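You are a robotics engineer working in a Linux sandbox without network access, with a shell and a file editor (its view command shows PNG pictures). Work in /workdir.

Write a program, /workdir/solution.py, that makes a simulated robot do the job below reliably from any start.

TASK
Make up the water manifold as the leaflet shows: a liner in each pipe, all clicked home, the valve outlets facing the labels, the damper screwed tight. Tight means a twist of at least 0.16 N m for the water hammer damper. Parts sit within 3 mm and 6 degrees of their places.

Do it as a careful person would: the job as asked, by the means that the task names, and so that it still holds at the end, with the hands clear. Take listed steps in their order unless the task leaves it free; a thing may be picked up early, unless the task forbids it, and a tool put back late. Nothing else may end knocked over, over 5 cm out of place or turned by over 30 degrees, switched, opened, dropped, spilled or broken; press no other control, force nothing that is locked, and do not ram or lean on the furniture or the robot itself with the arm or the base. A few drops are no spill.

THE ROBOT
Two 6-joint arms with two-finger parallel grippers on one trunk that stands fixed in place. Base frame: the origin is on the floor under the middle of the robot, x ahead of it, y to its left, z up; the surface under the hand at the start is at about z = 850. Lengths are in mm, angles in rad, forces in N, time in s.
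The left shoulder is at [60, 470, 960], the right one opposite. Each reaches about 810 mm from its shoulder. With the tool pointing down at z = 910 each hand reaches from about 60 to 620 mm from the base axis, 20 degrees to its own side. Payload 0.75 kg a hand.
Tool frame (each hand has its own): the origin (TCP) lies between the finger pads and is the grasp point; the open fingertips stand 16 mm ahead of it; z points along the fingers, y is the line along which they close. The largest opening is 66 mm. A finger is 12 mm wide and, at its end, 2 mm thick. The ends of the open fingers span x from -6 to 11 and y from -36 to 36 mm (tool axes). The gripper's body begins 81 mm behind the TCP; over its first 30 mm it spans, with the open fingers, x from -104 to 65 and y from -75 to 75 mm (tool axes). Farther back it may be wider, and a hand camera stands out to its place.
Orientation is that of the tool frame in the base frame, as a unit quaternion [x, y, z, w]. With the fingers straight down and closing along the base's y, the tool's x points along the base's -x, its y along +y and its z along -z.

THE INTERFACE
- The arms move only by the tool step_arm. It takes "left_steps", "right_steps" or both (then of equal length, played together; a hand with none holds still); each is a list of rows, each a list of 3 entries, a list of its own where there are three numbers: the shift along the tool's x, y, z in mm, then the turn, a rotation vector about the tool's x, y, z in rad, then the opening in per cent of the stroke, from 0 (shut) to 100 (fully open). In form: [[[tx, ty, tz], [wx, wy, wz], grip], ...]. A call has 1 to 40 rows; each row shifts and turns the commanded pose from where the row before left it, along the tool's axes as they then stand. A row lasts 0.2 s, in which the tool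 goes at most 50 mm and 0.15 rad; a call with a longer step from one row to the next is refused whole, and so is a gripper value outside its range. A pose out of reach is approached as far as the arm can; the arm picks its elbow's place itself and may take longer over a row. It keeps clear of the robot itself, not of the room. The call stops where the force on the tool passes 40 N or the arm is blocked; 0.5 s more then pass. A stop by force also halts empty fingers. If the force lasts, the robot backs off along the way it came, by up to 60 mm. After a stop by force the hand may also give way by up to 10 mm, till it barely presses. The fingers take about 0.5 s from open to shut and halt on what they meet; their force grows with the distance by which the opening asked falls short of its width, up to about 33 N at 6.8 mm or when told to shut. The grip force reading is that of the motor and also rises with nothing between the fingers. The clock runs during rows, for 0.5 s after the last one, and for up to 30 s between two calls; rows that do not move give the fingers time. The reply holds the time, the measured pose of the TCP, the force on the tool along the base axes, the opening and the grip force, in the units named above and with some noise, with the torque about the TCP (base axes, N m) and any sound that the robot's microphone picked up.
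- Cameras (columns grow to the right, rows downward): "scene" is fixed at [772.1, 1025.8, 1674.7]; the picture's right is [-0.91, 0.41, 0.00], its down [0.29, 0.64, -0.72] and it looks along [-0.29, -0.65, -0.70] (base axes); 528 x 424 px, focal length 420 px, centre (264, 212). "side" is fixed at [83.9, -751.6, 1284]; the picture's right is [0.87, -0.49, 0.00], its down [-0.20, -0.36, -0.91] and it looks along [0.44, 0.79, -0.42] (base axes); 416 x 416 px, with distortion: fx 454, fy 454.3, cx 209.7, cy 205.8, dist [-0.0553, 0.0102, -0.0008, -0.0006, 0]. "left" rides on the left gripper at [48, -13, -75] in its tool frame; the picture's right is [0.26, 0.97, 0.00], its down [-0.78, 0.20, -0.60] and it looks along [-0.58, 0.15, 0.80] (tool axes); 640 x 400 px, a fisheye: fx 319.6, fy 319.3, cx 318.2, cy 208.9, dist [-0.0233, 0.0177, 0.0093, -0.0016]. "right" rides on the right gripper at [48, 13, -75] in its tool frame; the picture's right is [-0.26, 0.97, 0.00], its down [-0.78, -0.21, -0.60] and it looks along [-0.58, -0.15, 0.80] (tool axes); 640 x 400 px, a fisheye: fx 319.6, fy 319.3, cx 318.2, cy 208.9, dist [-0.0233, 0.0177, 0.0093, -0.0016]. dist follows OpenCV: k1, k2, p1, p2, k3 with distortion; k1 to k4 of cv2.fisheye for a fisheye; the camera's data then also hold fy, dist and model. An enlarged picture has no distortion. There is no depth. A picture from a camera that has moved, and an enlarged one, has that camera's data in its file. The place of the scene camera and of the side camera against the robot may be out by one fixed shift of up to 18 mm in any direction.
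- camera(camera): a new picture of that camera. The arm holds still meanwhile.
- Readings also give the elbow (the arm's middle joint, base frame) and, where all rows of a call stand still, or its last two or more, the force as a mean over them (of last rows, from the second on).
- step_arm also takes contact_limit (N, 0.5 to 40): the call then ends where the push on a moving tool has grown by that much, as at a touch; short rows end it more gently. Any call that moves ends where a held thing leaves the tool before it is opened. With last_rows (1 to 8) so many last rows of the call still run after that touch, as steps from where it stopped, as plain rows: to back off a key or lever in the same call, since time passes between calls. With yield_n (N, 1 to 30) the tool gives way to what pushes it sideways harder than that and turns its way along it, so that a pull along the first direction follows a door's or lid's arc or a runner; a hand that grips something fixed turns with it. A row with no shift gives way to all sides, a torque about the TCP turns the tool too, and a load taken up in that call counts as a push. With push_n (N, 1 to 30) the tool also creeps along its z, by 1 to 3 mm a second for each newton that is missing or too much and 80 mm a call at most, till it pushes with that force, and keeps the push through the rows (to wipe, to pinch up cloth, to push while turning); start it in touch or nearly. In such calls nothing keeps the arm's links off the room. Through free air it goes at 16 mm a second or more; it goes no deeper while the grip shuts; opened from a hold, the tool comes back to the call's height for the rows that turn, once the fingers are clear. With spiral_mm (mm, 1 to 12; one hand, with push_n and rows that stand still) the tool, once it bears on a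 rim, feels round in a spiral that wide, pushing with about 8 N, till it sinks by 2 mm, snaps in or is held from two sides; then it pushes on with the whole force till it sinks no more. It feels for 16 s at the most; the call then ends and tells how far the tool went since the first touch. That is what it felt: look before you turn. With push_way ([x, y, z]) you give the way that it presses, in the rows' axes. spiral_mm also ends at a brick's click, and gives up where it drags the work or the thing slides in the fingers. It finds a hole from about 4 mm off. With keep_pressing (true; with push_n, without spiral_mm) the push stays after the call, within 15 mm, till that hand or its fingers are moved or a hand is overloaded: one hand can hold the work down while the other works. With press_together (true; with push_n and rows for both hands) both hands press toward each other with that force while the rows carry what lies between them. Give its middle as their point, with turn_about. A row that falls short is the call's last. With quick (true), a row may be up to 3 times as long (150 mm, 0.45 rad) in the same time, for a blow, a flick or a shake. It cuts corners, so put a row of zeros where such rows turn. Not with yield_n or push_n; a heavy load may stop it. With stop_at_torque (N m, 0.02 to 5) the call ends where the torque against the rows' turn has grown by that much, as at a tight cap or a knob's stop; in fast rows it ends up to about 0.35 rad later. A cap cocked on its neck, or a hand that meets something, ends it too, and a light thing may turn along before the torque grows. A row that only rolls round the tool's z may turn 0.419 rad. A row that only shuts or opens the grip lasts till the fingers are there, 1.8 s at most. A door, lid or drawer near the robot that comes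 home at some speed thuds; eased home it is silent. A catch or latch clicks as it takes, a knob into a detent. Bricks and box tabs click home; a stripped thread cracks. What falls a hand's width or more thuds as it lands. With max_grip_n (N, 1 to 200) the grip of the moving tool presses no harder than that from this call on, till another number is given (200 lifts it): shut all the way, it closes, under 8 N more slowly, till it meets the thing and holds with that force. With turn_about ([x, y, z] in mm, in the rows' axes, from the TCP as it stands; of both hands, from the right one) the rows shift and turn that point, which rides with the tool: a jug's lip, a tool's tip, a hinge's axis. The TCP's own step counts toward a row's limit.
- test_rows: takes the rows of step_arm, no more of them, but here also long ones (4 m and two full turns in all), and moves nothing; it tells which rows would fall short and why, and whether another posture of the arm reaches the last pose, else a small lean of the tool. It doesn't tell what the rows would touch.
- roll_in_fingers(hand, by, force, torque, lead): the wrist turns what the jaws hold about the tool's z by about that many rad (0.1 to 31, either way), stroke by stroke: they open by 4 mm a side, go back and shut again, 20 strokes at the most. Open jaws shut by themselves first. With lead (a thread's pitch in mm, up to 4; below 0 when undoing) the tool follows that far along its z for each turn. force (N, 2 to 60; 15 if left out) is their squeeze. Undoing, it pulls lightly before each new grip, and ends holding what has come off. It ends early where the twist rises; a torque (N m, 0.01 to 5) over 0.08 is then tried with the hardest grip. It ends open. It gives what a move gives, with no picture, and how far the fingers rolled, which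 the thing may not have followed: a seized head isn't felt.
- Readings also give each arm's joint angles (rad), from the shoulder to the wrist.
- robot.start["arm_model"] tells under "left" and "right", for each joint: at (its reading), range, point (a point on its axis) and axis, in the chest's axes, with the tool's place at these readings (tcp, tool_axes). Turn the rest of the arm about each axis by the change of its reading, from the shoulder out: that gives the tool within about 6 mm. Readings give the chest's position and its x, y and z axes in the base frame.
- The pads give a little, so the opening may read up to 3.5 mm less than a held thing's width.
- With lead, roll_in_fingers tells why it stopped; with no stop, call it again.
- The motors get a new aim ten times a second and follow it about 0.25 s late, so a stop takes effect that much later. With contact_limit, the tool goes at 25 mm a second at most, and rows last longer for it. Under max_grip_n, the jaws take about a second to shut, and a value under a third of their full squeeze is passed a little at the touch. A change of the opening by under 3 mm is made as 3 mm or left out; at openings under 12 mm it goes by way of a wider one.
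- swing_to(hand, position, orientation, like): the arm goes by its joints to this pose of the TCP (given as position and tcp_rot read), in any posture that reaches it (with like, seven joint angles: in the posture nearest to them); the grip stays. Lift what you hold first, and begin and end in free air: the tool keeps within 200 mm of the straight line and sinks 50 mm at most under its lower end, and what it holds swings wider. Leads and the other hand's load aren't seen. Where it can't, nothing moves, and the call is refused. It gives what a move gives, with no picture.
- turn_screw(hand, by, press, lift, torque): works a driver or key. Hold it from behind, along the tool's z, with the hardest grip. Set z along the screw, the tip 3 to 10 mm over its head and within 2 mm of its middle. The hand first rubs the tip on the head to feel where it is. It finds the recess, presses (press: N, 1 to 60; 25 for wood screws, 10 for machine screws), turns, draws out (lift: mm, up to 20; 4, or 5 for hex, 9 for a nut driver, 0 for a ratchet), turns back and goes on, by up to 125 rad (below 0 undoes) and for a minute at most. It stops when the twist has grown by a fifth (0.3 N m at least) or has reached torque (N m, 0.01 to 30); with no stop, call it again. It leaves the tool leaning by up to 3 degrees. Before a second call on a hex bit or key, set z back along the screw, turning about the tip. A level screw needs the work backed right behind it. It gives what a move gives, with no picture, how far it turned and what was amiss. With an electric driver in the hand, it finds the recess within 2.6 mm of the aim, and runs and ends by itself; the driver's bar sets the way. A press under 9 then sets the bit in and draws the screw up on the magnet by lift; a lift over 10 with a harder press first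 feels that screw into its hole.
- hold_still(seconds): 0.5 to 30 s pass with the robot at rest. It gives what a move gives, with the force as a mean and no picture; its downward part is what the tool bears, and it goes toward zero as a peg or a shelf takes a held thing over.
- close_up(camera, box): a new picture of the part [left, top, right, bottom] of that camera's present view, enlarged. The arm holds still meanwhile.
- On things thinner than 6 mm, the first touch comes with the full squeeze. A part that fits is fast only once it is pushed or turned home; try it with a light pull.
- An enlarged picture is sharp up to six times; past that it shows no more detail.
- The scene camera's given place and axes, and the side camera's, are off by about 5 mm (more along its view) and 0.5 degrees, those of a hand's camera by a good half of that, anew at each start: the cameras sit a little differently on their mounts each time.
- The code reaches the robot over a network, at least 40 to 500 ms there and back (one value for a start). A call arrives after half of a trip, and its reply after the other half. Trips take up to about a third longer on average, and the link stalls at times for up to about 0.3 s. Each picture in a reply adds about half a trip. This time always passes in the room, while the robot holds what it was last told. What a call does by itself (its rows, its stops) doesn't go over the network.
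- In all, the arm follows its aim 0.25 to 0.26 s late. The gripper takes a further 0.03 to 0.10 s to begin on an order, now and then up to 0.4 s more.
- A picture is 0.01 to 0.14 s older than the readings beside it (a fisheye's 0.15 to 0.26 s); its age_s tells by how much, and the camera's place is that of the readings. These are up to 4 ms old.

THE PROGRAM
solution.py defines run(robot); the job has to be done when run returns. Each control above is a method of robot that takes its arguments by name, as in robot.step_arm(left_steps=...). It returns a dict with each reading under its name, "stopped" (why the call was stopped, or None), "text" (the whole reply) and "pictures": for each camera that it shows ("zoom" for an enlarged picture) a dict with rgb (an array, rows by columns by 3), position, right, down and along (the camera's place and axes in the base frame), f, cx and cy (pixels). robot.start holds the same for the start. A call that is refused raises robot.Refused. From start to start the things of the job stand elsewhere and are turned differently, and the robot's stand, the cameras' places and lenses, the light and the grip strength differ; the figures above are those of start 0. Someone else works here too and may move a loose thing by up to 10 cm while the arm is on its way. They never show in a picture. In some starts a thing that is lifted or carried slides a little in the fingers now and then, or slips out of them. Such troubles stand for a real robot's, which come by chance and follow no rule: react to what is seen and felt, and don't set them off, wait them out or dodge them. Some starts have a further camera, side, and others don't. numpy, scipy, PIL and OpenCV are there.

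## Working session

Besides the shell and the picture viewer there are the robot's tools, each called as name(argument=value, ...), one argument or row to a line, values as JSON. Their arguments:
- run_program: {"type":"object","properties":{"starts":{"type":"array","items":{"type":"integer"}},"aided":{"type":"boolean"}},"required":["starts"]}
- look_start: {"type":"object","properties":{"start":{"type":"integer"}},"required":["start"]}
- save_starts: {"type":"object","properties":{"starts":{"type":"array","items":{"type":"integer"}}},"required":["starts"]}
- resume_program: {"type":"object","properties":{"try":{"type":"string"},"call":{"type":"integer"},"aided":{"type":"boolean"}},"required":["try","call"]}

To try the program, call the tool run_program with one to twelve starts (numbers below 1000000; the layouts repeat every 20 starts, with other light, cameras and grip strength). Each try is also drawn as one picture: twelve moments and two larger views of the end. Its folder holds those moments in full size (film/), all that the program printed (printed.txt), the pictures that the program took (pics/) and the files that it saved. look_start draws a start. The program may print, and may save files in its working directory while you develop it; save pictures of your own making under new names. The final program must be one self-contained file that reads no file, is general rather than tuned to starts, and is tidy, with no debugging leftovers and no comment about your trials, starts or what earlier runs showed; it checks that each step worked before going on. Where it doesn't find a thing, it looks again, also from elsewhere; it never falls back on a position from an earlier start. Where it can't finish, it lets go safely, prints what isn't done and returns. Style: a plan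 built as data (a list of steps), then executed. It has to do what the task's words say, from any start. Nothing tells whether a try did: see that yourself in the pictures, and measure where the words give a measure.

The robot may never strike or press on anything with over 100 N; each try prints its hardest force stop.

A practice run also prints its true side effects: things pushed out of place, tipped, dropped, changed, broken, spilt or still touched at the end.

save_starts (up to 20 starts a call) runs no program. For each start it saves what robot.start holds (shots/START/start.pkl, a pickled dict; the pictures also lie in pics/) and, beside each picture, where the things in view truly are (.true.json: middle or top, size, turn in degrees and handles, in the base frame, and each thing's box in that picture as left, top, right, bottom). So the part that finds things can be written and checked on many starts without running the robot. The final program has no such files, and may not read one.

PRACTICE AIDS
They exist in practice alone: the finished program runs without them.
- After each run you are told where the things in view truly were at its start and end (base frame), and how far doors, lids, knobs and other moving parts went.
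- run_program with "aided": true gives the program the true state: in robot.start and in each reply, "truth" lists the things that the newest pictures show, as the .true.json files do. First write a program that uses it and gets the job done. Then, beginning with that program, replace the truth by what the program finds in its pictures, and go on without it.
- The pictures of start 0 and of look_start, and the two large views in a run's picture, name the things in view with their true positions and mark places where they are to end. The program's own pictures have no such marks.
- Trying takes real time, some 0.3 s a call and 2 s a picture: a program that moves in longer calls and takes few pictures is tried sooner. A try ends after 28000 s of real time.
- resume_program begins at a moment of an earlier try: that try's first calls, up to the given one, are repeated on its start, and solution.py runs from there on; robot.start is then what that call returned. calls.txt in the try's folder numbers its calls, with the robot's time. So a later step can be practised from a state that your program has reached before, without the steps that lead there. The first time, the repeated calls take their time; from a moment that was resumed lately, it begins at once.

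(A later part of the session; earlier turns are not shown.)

```bash
cd /workdir; cat src/g_finding.py src/h_workshop.py
```

```text
# ---------------------------------------------------------------- finding things in pictures

MANIFOLD, RACK, LEAFLET = Manifold(), Rack(), Leaflet()
NEAREST = 190.0     # nothing stands nearer to the robot than this


def wood_tone(views):
    """The tone of the bench's wood: the commonest warm colour among the brighter pixels."""
    tones = np.vstack([view.tones(2)[::5, ::5].reshape(-1, 3) for view in views])
    tones = tones[tones[:, 0] > np.percentile(tones[:, 0], 45)]
    tone = np.median(tones, axis=0)
    for width in (0.4, 0.25, 0.15):
        tone = np.median(tones[np.linalg.norm((tones - tone)[:, 1:], axis=1) < width], axis=0)
    return tone


def patches(mask, least):
    """The pixels (column, row) of each connected patch of at least that many."""
    count, labels, stats, _ = cv2.connectedComponentsWithStats(mask.astype(np.uint8))
    return [np.argwhere(labels == i)[:, ::-1] for i in range(1, count) if stats[i, cv2.CC_STAT_AREA] >= least]


def colour_mask(view, material):
    """Where the picture has the hue of a strongly coloured material."""
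    hue, expected = (view.tones(1) - view.arm.wood)[..., 1:], MATERIALS[material][0][1:]
    along = hue @ unit(expected)
    return (along > 0.4 * norm(expected)) & (along > 0.9 * np.linalg.norm(hue, axis=-1))


def closed(image, size):
    """The image with its dark gaps of under that many pixels filled."""
    size = 2 * int(size / 2) + 1
    return cv2.morphologyEx(image.astype(np.float32), cv2.MORPH_CLOSE, cv2.getStructuringElement(cv2.MORPH_ELLIPSE, (size, size)))


def find_manifold(view):
    """The best fit of the manifold to any blue and green patch that lie as its first two labels do."""
    level = BENCH + LABEL_AT[2]
    scale = view.scale_at(view.on_level(view.size / 2, level))
    blues, greens = ([view.on_level(patch, level).mean(0)
                      for patch in patches(closed(colour_mask(view, colour), 14 * scale), 100 * scale ** 2)]
                     for colour in ("blue", "green"))
    best = Fit(None)
    for blue, green in itertools.product(blues, greens):
        if abs(norm(blue - green) - PORT_PITCH) < 18:
            rotation = turn(Z * (heading(blue - green) - math.pi / 2))
            pose = frame(rotation, (blue + green) / 2 - rotation @ (LABEL_AT + Y * 1.5 * PORT_PITCH))
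            for stretch in (-10, 0, 10):
                fit = fit_edges([view], MANIFOLD, shifted(pose, unit(view.eye - green) * stretch), spread(3, 15), 0, 4)
                best = fit if fit.support * fit.count > best.support * best.count else best
    return best


# The ways in which a part may rest: (tilt of its axis from upright, turn about its axis) in degrees.
RESTS = {"damper": [(90, 0), (0, 0)], "short pipe": [(90, 0)], "long pipe": [(90, 0)],
         "pipe stub": [(90, 0), (0, 0)], "liner": [(0, 0), (86, 0), (180, 0)], "stop end": [(90, 0), (0, 0), (180, 0)],
         "valve": [(90, 86), (90, -86), (0, 0), (90, 180)],
         **{f"{colour} wheel": [(0, 0), (180, 0), (90, 0), (52, 0)] for colour in ("blue", "green", "yellow")}}
LOOKS = ["white", "grey", "steel", "mirror", "dark", "brass", "red", "blue", "green", "yellow"]


def likeness_maps(view, scale):
    """For each of LOOKS, how much each pixel resembles that material."""
    light, hue, wood = view.tones(1)[..., 0], view.tones(1)[..., 1:], view.arm.wood[1:]
    dark = np.clip((cv2.blur(light, (int(16 * scale),) * 2) - light) / 0.4, 0, 1)
    vivid = np.linalg.norm(hue, axis=-1)
    neutral = np.clip(1.8 - 2.2 * (hue @ wood) / (wood @ wood), 0, 1) * np.clip(2 - vivid / 0.35, 0, 1)
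    maps = {"white": neutral * (1 - dark), "grey": neutral, "steel": neutral, "mirror": neutral, "dark": dark * (0.4 + 0.6 * neutral)}
    for name in LOOKS[len(maps):]:
        expected = MATERIALS[name][0][1:] + WOOD_HUE
        match = np.clip((hue @ unit(expected) / (vivid + 1e-6) - 0.8) / 0.13, 0, 1)
        maps[name] = match * np.clip((hue - wood) @ unit(expected - wood) / norm(expected - wood) * 3 - 0.5, 0, 1)
    return np.array([maps[name] for name in LOOKS], np.float32)


def probes(shape, pose, eye):
    """Points at which to read likeness maps, which map for each, and weights that add up to 1 for a match."""
    points, normals, names = shape.skin
    eye = carry(inverse(pose), eye)
    sight = unit(eye - points)
    facing = (normals * sight).sum(1)
    mirrors_bench = np.isin(names, ("steel", "mirror")) & ((2 * facing[:, None] * normals - sight) @ pose[2, :3] < 0.25)
    front = np.flatnonzero((facing > 0.4) & ~mirrors_bench)
    front = front[::1 + len(front) // 250]
    front = front[~shape.hides(points[front] + 0.1 * normals[front], eye)]
    rows = []
    for name in np.unique(names[front]):
        some = front[names[front] == name]
        share = facing[some].sum() ** 0.6
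        some = some[np.linspace(0, len(some) - 1, min(len(some), 6 + 30 * len(some) // len(front))).astype(int)]
        rows += [(*point, LOOKS.index(name), share / len(some)) for point in points[some]]
    rows = np.array(rows)
    rows[:, 4] /= rows[:, 4].sum()
    around = circle(np.zeros(3), 1, 12) @ turn_onto(Z, unit(eye - shape.middle)).T
    hull = points[::5][np.argmax(points[::5] @ around.T, axis=0)] + 3 * around
    sides = np.linalg.norm(np.diff(hull, axis=0, append=hull[:1]), axis=1)
    along = np.cumsum(sides) - sides
    border = np.array([np.interp(np.arange(24) * sides.sum() / 24, along, column, period=sides.sum()) for column in hull.T]).T
    own = LOOKS.index("grey" if shape.colour == "white" else shape.colour)
    rows = np.vstack([rows, np.c_[border, np.tile((own, -1 / 24), (24, 1))]])
    return carry(pose, rows[:, :3]), rows[:, 3].astype(int), rows[:, 4]


def likeness(view, maps, probe, shifts):
    """How well the picture's colours match the probes under each shift."""
    points, looks, weights = probe
    pixels = np.clip(np.rint(view.project(points + np.asarray(shifts)[:, None])), 0, view.size - 1).astype(int)
    return maps[looks, pixels[..., 1], pixels[..., 0]] @ weights


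def resting(shape, tilt, spin, yaw, spot):
    """The pose of a shape that rests with its middle over the spot."""
    rotation = turn(Z * yaw * DEG) @ turn(Y * tilt * DEG) @ turn(Z * spin * DEG)
    lowest = (shape.skin[0] @ rotation[2]).min()
    return frame(rotation, spot - np.r_[(rotation @ shape.middle)[:2], lowest])


def showing(kind, pose):
    """The shape of a part as far as it can be counted on to show: a standing pipe's foot is in a hole."""
    return SHAPES[kind].above(24) if "pipe" in kind and pose[2, 2] > 0.9 else SHAPES[kind]


@dataclass(eq=False)
class Sighting:
    kind: str
    pose: np.ndarray
    view: View
    colour: float
    support: float = 0.0

    def __post_init__(self):
        self.shape = showing(self.kind, self.pose)
        self.height = self.middle[2]

    @property
    def quality(self):
        return self.colour * self.support

    @property
    def middle(self):
        return carry(self.pose, self.shape.middle)

    def lifted(self, lift):
        """Where its middle is if it rests that much higher than the bench."""
        ray = self.middle - self.view.eye
        return self.view.eye + ray * (self.height + lift - self.view.eye[2]) / ray[2]

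    def belongs_to(self, thing):
        """Whether that thing takes up much of this sighting's place in the picture."""
        if norm(cross(thing.middle - self.view.eye, unit(self.middle - self.view.eye))) > 130:
            return False
        back, eye = inverse(thing.pose), self.view.eye
        beyond = eye + 2 * (carry(self.pose, self.shape.skin[0][::23]) - eye)
        return thing.shape.hides(carry(back, beyond), carry(back, eye)).mean() > 0.3


@dataclass(eq=False)
class Thing:
    kind: str
    pose: np.ndarray
    quality: float = 1.0
    holder: object = None       # the arm that has it
    seat: np.ndarray = None     # its pose in that arm's tool frame
    place: np.ndarray = None    # its pose on the manifold once it has been put there
    fast: bool = False          # it was heard to snap or felt to be tight, or needs neither
    failures: int = 0           # with the present grip, or at its present spot
    tried: list = field(default_factory=list)       # turns of the hand that these failures came with

    @property
    def shape(self):
        return SHAPES[self.kind]

    @property
    def middle(self):
        return carry(self.pose, self.shape.middle)

    @property
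    def points(self):
        return carry(self.pose, self.shape.skin[0])

    def start_afresh(self):
        self.failures, self.tried = 0, []

    def tried_before(self, rotation):
        return sum(np.trace(rotation.T @ other) > 2.97 for other in self.tried)


def colour_matches(view, maps, scale, kind, level):
    """Resting poses at which the picture has the colours of that kind of part, best first."""
    shape, found = SHAPES[kind], []
    stride, size = max(1, round(scale * shape.radius / 4.5)), int(scale * shape.radius) + 1
    own, wide = (cv2.blur(maps[LOOKS.index(shape.colour)], (k * size, k * size)) for k in (1, 5))
    pixels = np.argwhere(((own > 0.3) & (own > wide + 0.12))[::stride, ::stride])[:, ::-1] * stride
    for tilt, spin in RESTS[kind] if len(pixels) else ():
        rest = resting(shape, tilt, spin, 0, Z * level)
        shown = showing(kind, rest)
        height = carry(rest, shown.middle)[2]
        spots = view.on_level(pixels, height)
        spots = spots[view.sees(spots) & (spots[:, 0] > NEAREST)] - Z * (height - level)
        turned = tilt % 180 or kind == "valve"
        squares = np.floor(spots[:, :2] / (200 if turned else 40))
        for square in np.unique(squares, axis=0):
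            some = spots[(squares == square).all(1)]
            for yaw in range(0, 360, 15 if shape.length > 40 else 20) if turned else [0]:
                pose = resting(shape, tilt, spin, yaw, some.mean(0))
                scores = likeness(view, maps, probes(shown, pose, view.eye), some - some.mean(0))
                found += [(scores[i], shifted(pose, some[i] - some.mean(0)))
                          for i in np.argsort(-scores)[:25] if scores[i] > 0.45]
    kept = []
    for score, pose in sorted(found, key=lambda match: -match[0]):
        near = [k for k in kept if norm(carry(k.pose, shape.middle) - carry(pose, shape.middle)) < 2.5 * shape.radius]
        if all(np.trace(k.pose[:3, :3].T @ pose[:3, :3]) < 2.3 and k.colour < score + 0.15 for k in near):
            kept.append(Sighting(kind, pose, view, score))
    return kept[:12]


def bore_matches(view, kind, level):
    """Upright poses of a pipe whose open top lies on a round dark patch of the bore's size."""
    top = level + SHAPES[kind].length
    scale, light = view.scale_at(view.on_level(view.size / 2, top)), view.tones(1)[..., 0]
    for patch in patches(closed(light, 14 * scale) - light > 0.5, 40 * scale ** 2):
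        spots = view.on_level(patch, top)
        widths = 4 * np.sqrt(np.abs(np.linalg.eigvalsh(np.cov(spots[:, :2].T))))
        if np.all(np.abs(widths - 11.6) < 2.2) and view.sees(spots.mean(0)[None])[0]:
            yield Sighting(kind, frame(None, spots.mean(0) - Z * SHAPES[kind].length), view, 0.9)


def refined(sighting):
    """The sighting with its pose fitted to the picture's edges."""
    prior = spread((1, 1, 8), (5, 5, 3), frame(sighting.pose[:3, :3].T, sighting.shape.middle))
    fit = fit_part(sighting.view, sighting.shape, sighting.pose, prior, 3, tries=6 * (sighting.kind == "damper"))
    sighting.pose, sighting.support = fit.pose, fit.support
    return sighting


def sight_parts(view, kinds, level):
    """What looks like a part of these kinds in the picture, by colours and then by edges."""
    scale = view.scale_at(view.on_level(view.size / 2, level))
    maps, sightings = likeness_maps(view, scale), []
    for kind in kinds:
        for sighting in map(refined, colour_matches(view, maps, scale, kind, level)):
            points, _, weights = probe = probes(sighting.shape, sighting.pose, view.eye)
            sighting.colour = likeness(view, maps, probe, [np.zeros(3)])[0]
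            if sighting.quality > 0.28 and view.sees(points[weights > 0]).mean() > 0.8:
                sightings.append(sighting)
        if SHAPES[kind].colour == "grey":       # upright, a grey pipe takes on the colour of the wood around it
            sightings += [s for s in map(refined, bore_matches(view, kind, level)) if s.support > 0.55]
    return sightings


def agreed(sightings, known):
    """The things that pictures from two directions agree on, and the sightings that nothing accounts for."""
    pairs = []
    for a, b in itertools.combinations(sorted(sightings, key=lambda s: -s.quality), 2):
        if a.kind != b.kind or norm(a.middle - b.middle) > 25 or abs(a.pose[2, 2] - b.pose[2, 2]) > 0.2:
            continue
        if angle(a.middle - a.view.eye, b.middle - b.view.eye) < 7 * DEG or a.pose[:3, 2] @ b.pose[:3, 2] < 0.85:
            continue
        lifts = (RACK.FLOOR,) if a.shape.sunk > 0 else (0, RACK.FLOOR, MANIFOLD.board.high[2])
        lift = min(lifts, key=lambda h: norm(a.lifted(h) - b.lifted(h)) + 0.2 * h)
        if norm(a.lifted(lift) - b.lifted(lift)) < (4.5 if a.view.arm is b.view.arm else 7):
            pose = shifted(a.pose, (a.lifted(lift) + b.lifted(lift)) / 2 - a.middle)
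            pairs.append((a, b, Thing(a.kind, pose, (a.quality + b.quality) / 2)))
    things = []
    for a, b, thing in sorted(pairs, key=lambda pair: -pair[2].quality):
        if thing.quality > 0.38 and not any(s.belongs_to(other) for s in (a, b) for other in known + things):
            things.append(thing)
    return things, [s for s in sightings if not any(s.belongs_to(other) for other in known + things)]


def low_relief(views, level):
    """Low things on the bench, from the height at which the pictures' patterns agree best."""
    relief = Relief(level)
    shape, heights, agreement = relief.heights.shape, np.arange(0, 61, 4.0), []
    patterns, corners = [], np.float32([(0, 0), (1, 0), (1, 1), (0, 1)])
    for view in views:
        scale, light = view.scale_at(view.on_level(view.size / 2, level)), view.tones(1)[..., 0]
        band = cv2.GaussianBlur(light, (0, 0), 1.2 * scale) - cv2.GaussianBlur(light, (0, 0), 4 * scale)
        band /= np.sqrt(cv2.GaussianBlur(band ** 2, (0, 0), 5 * scale) + 0.008 ** 2)
        pattern = np.dstack([band, band ** 2, np.ones_like(band)]) * view.past_fingers()[..., None]
        patterns.append(cv2.resize(pattern, (256, 256), interpolation=cv2.INTER_AREA))
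    for height in heights:
        total = np.zeros(shape + (3,), np.float32)
        for view, pattern in zip(views, patterns):
            cells = (view.on_level(corners * view.size - 0.5, level + height)[:, :2] - Relief.CORNER) / Relief.CELL
            onto = cv2.getPerspectiveTransform(corners * 256 - 0.5, cells[:, ::-1].astype(np.float32))
            total += cv2.warpPerspective(pattern, onto, shape[::-1])
        summed, squared, count = np.moveaxis(total, 2, 0)
        shared, most = (cv2.GaussianBlur(part * (count > 1.9), (0, 0), 2) for part in (summed ** 2 - squared, (count - 1) * squared))
        agreement.append((shared / (most + 0.3)).astype(np.float16))
    agreement = np.array(agreement)
    best = agreement.max(0)
    raised = (best > 0.6) & (best > agreement[:2].max(0) + 0.2)
    for patch in patches(cv2.morphologyEx(raised.astype(np.uint8), cv2.MORPH_OPEN, np.ones((2, 2))), 24):
        cells = tuple(patch.T[::-1])
        relief.heights[cells] += heights[agreement[(..., *cells)].argmax(0)]
    return relief


def find_front(views, level):
    """How far ahead the bench begins: the farthest line across the pictures at which they all become lighter."""
    ahead, steps = np.arange(NEAREST - 20, NEAREST + 200, 2), []
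    for view in views:
        across = view.on_level(view.size / 2, level)[1] + np.arange(-100, 101, 10)
        points = np.stack(np.meshgrid(ahead, across, level, indexing="ij"), -1)[:, :, 0]
        before, after = (view.read(view.project(points + X * side), 2)[..., 0] for side in (-5, 5))
        seen = view.sees(points.reshape(-1, 3)).reshape(after.shape)
        steps.append(np.where(seen, np.minimum(after - before, 0.3), np.nan))
    steps = np.nanmedian(np.hstack(steps + [np.zeros((len(ahead), 20))]), axis=1)
    return float(ahead[steps >= 0.5 * steps.max()].max()) if steps.max() > 0.06 else None


def find_rack(views, feet):
    """The best fit of the rack under any two standing pipes that are a hole apart."""
    fits = [Fit(None)]
    for (first, second), hole in itertools.product(itertools.permutations(feet, 2), RACK.HOLES[:-1]):
        if abs(norm(second - first) - norm(RACK.HOLES[1] - RACK.HOLES[0])) < 7:
            rotation = turn(Z * (heading(second - first) - math.pi / 2))
            pose = frame(rotation, first - Z * RACK.FLOOR - rotation @ hole)
            view = min(views, key=lambda view: norm(view.project(carry(pose, RACK.middle)) - view.size / 2))
            fits.append(fit_edges([view], RACK, pose, spread((0.5, 0.5, 3), (3, 3, 1)), 5, 3))
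    return best_fit(fits) if len(fits) > 1 else fits[0]


def find_leaflet(views, corners):
    """The best fit of the leaflet's stand with its corner near any of the given ones."""
    points, _, outwards, _ = (part[::4] for part in LEAFLET.edges(None))
    whites, guesses = [], []
    for view in views:
        light = view.tones(1)[..., 0]
        white = likeness_maps(view, 1)[LOOKS.index("grey")] * (light > np.percentile(light, 92) - 0.7)
        whites.append(np.pad(np.where(view.past_fingers(), white, np.nan), 1, constant_values=np.nan))
    for yaw in np.arange(-30, 31, 3) * DEG:
        scores = 0
        for view, white in zip(views, whites):
            inner, outer = (np.clip(np.rint(view.project(corners[:, None] + (points + side * outwards) @ turn(Z * yaw).T)) + 1,
                                    0, view.size + 1).astype(int) for side in (-7, 7))
            scores += np.nansum(white[inner[..., 1], inner[..., 0]] - white[outer[..., 1], outer[..., 0]], axis=1)
        guesses.append((scores.max(), frame(turn(Z * yaw), corners[scores.argmax()])))
    fits = [fit_edges(views, LEAFLET, pose, spread((0.3, 0.3, 4), (8, 8, 1)), 0, 6)
            for _, pose in sorted(guesses, key=lambda guess: -guess[0])[:4]]
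    return max(fits, key=lambda fit: fit.support)


# ---------------------------------------------------------------- the workshop: what is where, and how to move in it

PARKS = {"left": frame(DOWN, (270, 260, 1150)), "right": frame(DOWN, (270, -400, 1150))}
SIGHT = {"left": unit(vec(-0.25, 0.05, 1)), "right": unit(vec(-0.25, -0.05, 1))}    # clear of the fingers, tool axes


class Workshop:
    def __init__(self, robot):
        readings = {k: v for k, v in robot.start.items() if k != "pictures"}
        self.left, self.right = self.arms = [Arm(robot, side, readings) for side in ("left", "right")]
        self.level, self.front = BENCH, NEAREST         # the bench's height and where it begins
        self.fitter = self.left                         # the arm that fits the part that is next
        self.manifold = self.rack = self.leaflet = None
        self.things = []
        self.stacks = {port: [] for port in PORTS}      # what has been put on each port, from the bottom up
        self.lost = []                                  # things that were not found again where they had been
        self.touched = Relief(BENCH + 5)                # where a finger has met something unseen
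        self.clutter = Relief(BENCH)                    # what may stand on the bench besides the known things
        self.clutter.heights[:] = BENCH + 140
        self.clutter.add_slab(np.array([(190, 380), (900, 380), (900, 900), (190, 900)]), BENCH + 270)

    def other(self, arm):
        return self.right if arm is self.left else self.left

    def arm_for(self, spot):
        return self.left if spot[1] > -40 else self.right

    def loose(self, kind):
        return [thing for thing in self.things if thing.kind == kind and thing.place is None and thing.holder is None]

    def move_manifold(self, pose):
        self.manifold = pose
        for thing in itertools.chain(*self.stacks.values()):
            thing.pose = pose @ thing.place

    def lose(self, thing):
        """Forget a thing that is no longer where it was."""
        if thing.holder is not None:
            thing.pose, thing.holder.held = thing.holder.pose @ thing.seat, None
        self.lost.append(thing)
        for things in (self.things, *self.stacks.values()):
            if thing in things:
                things.remove(thing)

    def screens(self, but=()):
        """The fixtures and fitted parts, which hide what is behind them."""
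        screens = [(block, self.manifold) for block in MANIFOLD.blocks]
        screens += [(LEAFLET, self.leaflet)] if self.leaflet is not None else []
        screens += [(block, self.rack) for block in RACK.blocks if self.rack is not None]
        return screens + self.stack_screens(but)

    def stack_screens(self, but=()):
        return [(thing.shape, thing.pose) for thing in itertools.chain(*self.stacks.values()) if thing not in but]

    def relief(self, but=()):
        """What is known to stand on the bench, and the robot's own shoulders."""
        relief = Relief(self.level)
        for shoulder in (arm.chain.points[1] for arm in self.arms):
            relief.add_slab(circle(shoulder, 45), shoulder[2] + 50)
        for fixture, pose in ((MANIFOLD, self.manifold), (RACK, self.rack), (LEAFLET, self.leaflet)):
            for block in fixture.blocks if pose is not None and fixture not in but else ():
                relief.add_block(block, pose)
        for thing in self.things:
            if thing.holder is None and thing not in but:
                relief.add_points(thing.points)
        return relief

    def airspace(self):
        """What a travelling hand stays above."""
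        return self.relief().merged(self.clutter).merged(Relief(self.level + 40))

    def crowding(self, but=()):
        """A function that gives a cost for how near the points of a hand come to things."""
        known = self.relief(but)
        zones = [(known.grown(margin, margin / 2), weight) for margin, weight in ((14, 0.3), (9, 1), (5, 2.5), (2, 12))]
        zones += [(self.clutter.grown(margin, margin / 2), weight) for margin, weight in ((8, 0.5), (2, 1.5))]
        zones += [(self.touched.grown(margin), weight) for margin, weight in ((6, 1), (2, 2), (0, 4))]
        return lambda points: sum(weight * math.log1p(zone.hits(points)) / 2 for zone, weight in zones)

    # -- moving

    def route(self, arm, goal, relief):
        """Waypoints up and across to a place over the goal, and from there down to it."""
        body = np.vstack([hand_points(arm.opening), hand_points(arm.grip * STROKE / 100), *arm.load_points()])
        up, down = arm.ladder(arm.joints, 252), arm.ladder(goal, 252)
        for margin in (24, 12, 4):
            grown = relief.grown(margin)
            free = [[i for i, joints in enumerate(rungs) if grown.gap(arm.points_at(joints, body)) > margin] for rungs in (up, down)]
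            for first, last in sorted(itertools.product(*free), key=sum):
                across = np.linspace(up[first], down[last], 3 + int(np.abs(up[first] - down[last]).max() / 0.04))
                if all(grown.gap(arm.points_at(joints, body)) > margin - 3 for joints in across[1:-1]):
                    return up[1:first + 1] + [down[last]], down[:last][::-1]
        raise Trouble(f"no free way for the {arm.side} hand")

    def travel(self, arm, goal, relief=None):
        """Take the arm to these joint angles through free air."""
        if goal is None:
            raise Trouble(f"the {arm.side} hand does not reach that far")
        for waypoints in self.route(arm, goal, relief or self.airspace()):
            arm.follow(waypoints, 45.0 if arm.held is None else 32.0)

    def park(self, arm):
        self.travel(arm, arm.reach(PARKS[arm.side]))

    def make_room(self, arm):
        """Move the other arm out of this one's way."""
        other = self.other(arm)
        if (other.pose[1, 3] - PARKS[other.side][1, 3]) * np.sign(PARKS[other.side][1, 3]) < -30:
            self.park(other)

    def viewpoints(self, arm, target, distance, leans, rolls, asides=(0,)):
        """Joint angles, clear of everything, from which the camera sees the target past the fingers."""
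        relief, found = self.airspace().grown(16), []
        body = np.vstack([hand_points(STROKE), *arm.load_points()])
        outward = turn(Z * heading(target - arm.chain.points[1]))
        for lean, aside, roll in itertools.product(leans, asides, rolls):
            rotation = outward @ turn(X * aside * DEG) @ turn(-Y * lean * DEG) @ turn(Z * roll * DEG) @ DOWN
            joints = arm.reach(frame(rotation, target - rotation @ (SIGHT[arm.side] * distance + arm.mount[:3, 3])))
            if joints is not None and relief.gap(arm.points_at(joints, body)) > 20:
                found.append(joints)
        return found

    def face(self, arm, target, distance, dislike=lambda sight: angle(sight, -Z), asides=(0,)):
        """Bring the camera to about that distance from the target, along the line of sight that is least disliked."""
        def cost(joints):
            return dislike(arm.chain.pose(joints)[:3, :3] @ SIGHT[arm.side]) + 0.25 * np.abs(joints - arm.joints).max()

        self.make_room(arm)
        for stretch in (1, 1.25, 1.6):
            choices = self.viewpoints(arm, target, distance * stretch, range(-14, 60, 12), (0, -35, 35, -70, 70), asides)
            if choices:
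                return self.travel(arm, min(choices, key=cost))
        raise Trouble("no place to look from")
```

```bash
cd /workdir; cat src/i_survey.py src/z_plan.py
```

```text
# ---------------------------------------------------------------- getting to know the bench

SURE = 0.56     # a thing of lower quality may be something else that resembles the part


def spot_manifold(shop):
    """Look from above till the manifold is found: the picture and the fit."""
    spots = [] if shop.manifold is None else [shop.manifold[:2, 3] + (0, 40)]
    for spot in spots + [(340, 180), (340, 60), (340, 300), (460, 180), (340, -120)]:
        spot = vec(*spot, BENCH)
        shop.face(shop.left, spot, 360)
        view = shop.left.picture(circle(spot, 170))
        if shop.left.wood is None:
            shop.left.wood = wood_tone([view])
        fit = find_manifold(view)
        note("spot", view, fit)
        if fit.support > 0.5 and fit.count > 250:
            return view, fit
    raise Trouble("the manifold was not found")


def on_bench(pose, level):
    return frame(turn(Z * heading(pose[:3, 0])), np.r_[pose[:2, 3], level])


def calibrate(shop):
    """Find the manifold, and from it how both arms' readings err."""
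    view, fit = spot_manifold(shop)
    calibration = Calibration(shop.arms, on_bench(fit.pose, BENCH))
    calibration.add(view, fit)
    for arm, count in ((shop.right, 7), (shop.left, 9)):
        shop.make_room(arm)
        sight_manifold(shop, arm, calibration, count)
    shop.manifold, shop.level = calibration.manifold, calibration.manifold[2, 3]


def sight_manifold(shop, arm, calibration, count):
    """Look at the manifold from postures that differ as much as they can."""
    choices = []
    for along, distance in itertools.product((-50, 50), (250, 330) if arm is shop.left else (260, 340, 420)):
        target = carry(calibration.manifold, (-20, along, 45))
        choices += [(joints, along) for joints in shop.viewpoints(
            arm, target, distance, (-15, 5, 25, 45), (0, -50, 50, -100, 100), (0, -25, 25))]
    if not choices:
        raise Trouble(f"the {arm.side} hand cannot come near the manifold")
    weights, chosen = vec(2, 1.5, 1.5, 1, 1.5, 0.7), [min(choices, key=lambda c: norm(c[0] - arm.joints))]
    while len(chosen) < count:
        chosen.append(max(choices, key=lambda c: min(norm((c[0] - other[0]) * weights) for other in chosen)))
    seen = 0
    while chosen:
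        joints, along = chosen.pop(int(np.argmin([np.abs(c[0] - arm.joints).max() for c in chosen])))
        shop.travel(arm, joints)
        corners = carry(calibration.manifold, [(x, along + y, z) for x, z in ((-55, 18), (12, 75)) for y in (-95, 95)])
        view = arm.picture(corners, 5 if seen else 25)
        reach, slack = (40, 4) if seen == 0 else (20, 3) if seen < 3 else (10, 2)
        fit = fit_edges([view], MANIFOLD, calibration.manifold, spread(slack * 0.6, reach * 0.6), reach, slack)
        note("sight", view, fit)
        if fit.support > 0.6 and fit.count > 150:
            calibration.add(view, fit)
            seen += 1
    if seen < 4:
        raise Trouble(f"the {arm.side} camera did not see the manifold well enough")


def scan(shop, spot, distance=380, radius=125, **options):
    """A picture of the bench around the spot, or None where no camera can be brought to see it."""
    arm = shop.arm_for(spot)
    arm.aim_opening(STROKE)
    try:
        shop.face(arm, spot, distance, **options)
    except Trouble:
        return None
    view = arm.picture(circle(spot, radius))
    view.screens = shop.screens()
    note("tile", view, spot)
    return view


def bench_rows(shop):
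    return np.arange(shop.manifold[1, 3] + 330, -500, -120)


def survey(shop, wanted):
    """Look the bench over for the leaflet's stand, the wanted parts (kind: count) and what else is in the way."""
    tiles, wide_views = [], []
    for arm in shop.arms:
        rows, views = [y for y in bench_rows(shop) if shop.arm_for((0, y)) is arm], []
        for column, x in enumerate((280, 400, 520)):
            for y in rows[::(-1) ** column]:
                views.append(scan(shop, vec(x, y, shop.level + 8)))
                if column < 2 and y > shop.manifold[1, 3] + 150:
                    wide_views.append(arm.picture())
        views = [view for view in views if view is not None]
        arm.wood = wood_tone(views)
        tiles += views
    shop.front = find_front(tiles, shop.level) or shop.manifold[0, 3] + MANIFOLD.board.low[0]
    note("front", shop.front)
    corners = np.mgrid[190:420:6, 200:480:6, 0:1].reshape(3, -1).T + (0, shop.manifold[1, 3], shop.level)
    leaflet = find_leaflet(wide_views, corners)
    note("leaflet", leaflet, leaflet.pose[:3, 3], wide_views[0])
    if leaflet.support > 0.45:
        shop.leaflet = on_bench(leaflet.pose, shop.level)
    for view in tiles:
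        view.screens = shop.screens()
    shop.things, singles = agreed([s for view in tiles for s in sight_parts(view, wanted, shop.level)], [])
    rack = find_rack(tiles, [thing.pose[:3, 3] for thing in shop.things if "pipe" in thing.kind and stands(thing.pose)])
    note("rack", rack, rack.pose[:3, 3] if rack.count else None)
    if rack.support > 0.5:
        shop.rack = on_bench(rack.pose, shop.level)
    for kind, count in wanted.items():
        for sighting in sorted((s for s in singles if s.kind == kind), key=lambda s: -s.quality)[:count + 3]:
            qualities = sorted([thing.quality for thing in shop.loose(kind)] + [0.0] * count)
            if sighting.quality > qualities[-count] + 0.12:
                confirm(shop, sighting)
        for thing in sorted(shop.loose(kind), key=lambda thing: -thing.quality)[count:]:
            shop.things.remove(thing)
    note("things", *[f"{t.kind} {t.quality:.2f} {t.middle.round()} {angle(t.pose[:3, 2], Z) / DEG:.0f};" for t in shop.things])
    map_clutter(shop, tiles)


def map_clutter(shop, tiles):
    """Replace the guess of what else stands on the bench by what the pictures show."""
    clutter = low_relief(tiles, shop.level)
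    clutter.heights[shop.relief().grown(7).heights > shop.level + 1] = shop.level
    last = shop.manifold[1, 3] + (400 if shop.leaflet is not None else 290)
    clutter.add_slab(np.array([(-100, -570), (650, -570), (650, last), (-100, last)]), shop.level + 120, outside=True)
    if shop.leaflet is None:
        clutter.add_slab(np.array([(190, last), (900, last), (900, 900), (190, 900)]), shop.level + 270)
    shop.clutter = clutter


def confirm(shop, sighting):
    """Look at something that resembles a part from other sides and note it if the views agree; whether it surely is one."""
    if not shop.front < sighting.middle[0] < 660 or any(sighting.belongs_to(thing) for thing in shop.things):
        return False
    sightings, sights = [sighting], [unit(sighting.middle - sighting.view.eye)]

    def dislike(sight):
        return angle(sight, -Z) + sum(3 * max(0, 20 * DEG - angle(sight, other)) for other in sights)

    for _ in range(2):
        view = scan(shop, sighting.middle, 300, 45 + sighting.shape.length / 2, dislike=dislike, asides=(0, -18, 18))
        if view is None:
            return False
        sights.append(unit(sighting.middle - view.eye))
        sightings += sight_parts(view, [sighting.kind], shop.level)
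        things, _ = agreed(sightings, shop.things)
        note("confirm", sighting.kind, sighting.middle, [s.quality for s in sightings], [t.middle for t in things])
        if things:
            things[0].quality -= 0.1 * sum(lost.quality < SURE and norm(lost.middle - things[0].middle) < 40 for lost in shop.lost)
            shop.things.append(things[0])
            return things[0].quality >= SURE
    return False


def search(shop, kind):
    """Look for a part of that kind, outward from where one was last seen."""
    places = [shop.manifold[:3, 3]] + [thing.middle for thing in shop.lost if thing.kind == kind and thing.quality >= SURE]
    centre = np.r_[places[-1][:2], shop.level + 8]
    centre[0] = max(centre[0], shop.front + 60)
    grid = [vec(x, y, centre[2]) for x in np.arange(shop.front + 60, 640, 115) for y in bench_rows(shop)]
    tried = []
    for spot in [centre] + sorted(grid, key=lambda spot: norm(spot - centre)):
        view = scan(shop, spot)
        sightings = [] if view is None else sight_parts(view, [kind], shop.level)
        sightings = [s for s in sightings if s.quality > 0.34 and not any(s.belongs_to(thing) for thing in shop.things)]
        for sighting in sorted(sightings, key=lambda s: -s.quality)[:2]:
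            if all(norm(sighting.middle - middle) > 15 or sighting.quality > quality + 0.1 for middle, quality in tried):
                tried.append((sighting.middle, sighting.quality))
                if confirm(shop, sighting):
                    return


def candidates(shop, kind):
    """The loose parts of that kind; a doubtful one only where a search brings no better."""
    if not any(thing.quality >= SURE for thing in shop.loose(kind)):
        search(shop, kind)
    if not shop.loose(kind):
        raise Lost(f"no {kind} was found")
    least = min(SURE, max(thing.quality for thing in shop.loose(kind)))
    return [thing for thing in shop.loose(kind) if thing.quality >= least]


# ---------------------------------------------------------------- the plan

@dataclass(frozen=True)
class Step:
    part: str
    port: str
    action: object = press_on
    remedy: object = push_home      # for a part that is in its place but not yet home

    def __str__(self):
        return f"{self.part} on the {self.port} port"


# The leaflet's stages in their order; within a stage, in the order that leaves the hand most room.
PLAN = [
    Step("damper", "damper", screw_in, screw_home),
    Step("long pipe", "washer"),
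    Step("short pipe", "sink"),
    Step("short pipe", "dishes"),
    Step("pipe stub", "spare"),
    Step("liner", "sink", drop_in),
    Step("liner", "washer", drop_in),
    Step("liner", "dishes", drop_in),
    Step("liner", "spare", drop_in),
    Step("stop end", "spare"),
    Step("valve", "sink"),
    Step("valve", "dishes"),
    Step("valve", "washer"),
    Step("blue wheel", "sink"),
    Step("yellow wheel", "dishes"),
    Step("green wheel", "washer"),
]
LAST_CHECK = list({step.port: step for step in PLAN}.values())      # the top part of each port, once more
ATTEMPTS = 12


def take_stock(shop):
    """After a trouble: let go of a part that is in its place, and find out whether any other is still held."""
    for arm in shop.arms:
        if arm.held is not None and arm.held.place is not None:
            leave_in_place(shop, arm)
        elif arm.held is not None:
            arm.play([STILL] * 3)
            if not arm.still_holds():
                shop.lose(arm.held)
                arm.set_opening(arm.held_width + SPARE)


def carry_out(shop, step):
    """Do one step and check it, with new attempts after a trouble."""
    stack = shop.stacks[step.port]
    for _ in range(ATTEMPTS):
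        try:
            take_stock(shop)
            choose_fitter(shop, step.port)
            if not stack or stack[-1].kind != step.part:
                step.action(shop, step.port, bring(shop, step.part))
            return check(shop, step)
        except Trouble as trouble:
            print(f"{step}: {trouble}")
            note("TROUBLE", str(step), str(trouble))
    raise Lost(f"{ATTEMPTS} attempts at the {step} failed")


def stand_down(shop):
    """Put down what is held and take the hands away."""
    for arm in shop.arms:
        try:
            take_stock(shop)
            if arm.held is not None:
                set_down(shop, arm)
            shop.park(arm)
        except (Trouble, Lost) as trouble:
            print(f"the {arm.side} hand could not be put away: {trouble}")


def run(robot):
    shop, todo = Workshop(robot), PLAN + LAST_CHECK
    try:
        calibrate(shop)
        survey(shop, Counter(step.part for step in PLAN))
        while todo:
            note("STEP", str(todo[0]), shop.left.readings["clock"], checkpoint(shop, len(PLAN + LAST_CHECK) - len(todo)))
            carry_out(shop, todo[0])
            todo.pop(0)
    except (Trouble, Lost) as trouble:
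        print(f"stopped: {trouble}")
    stand_down(shop)
    print("not done: " + "; ".join(map(str, todo[:-len(LAST_CHECK)] or todo[:1])) if todo else "all steps are done")
```

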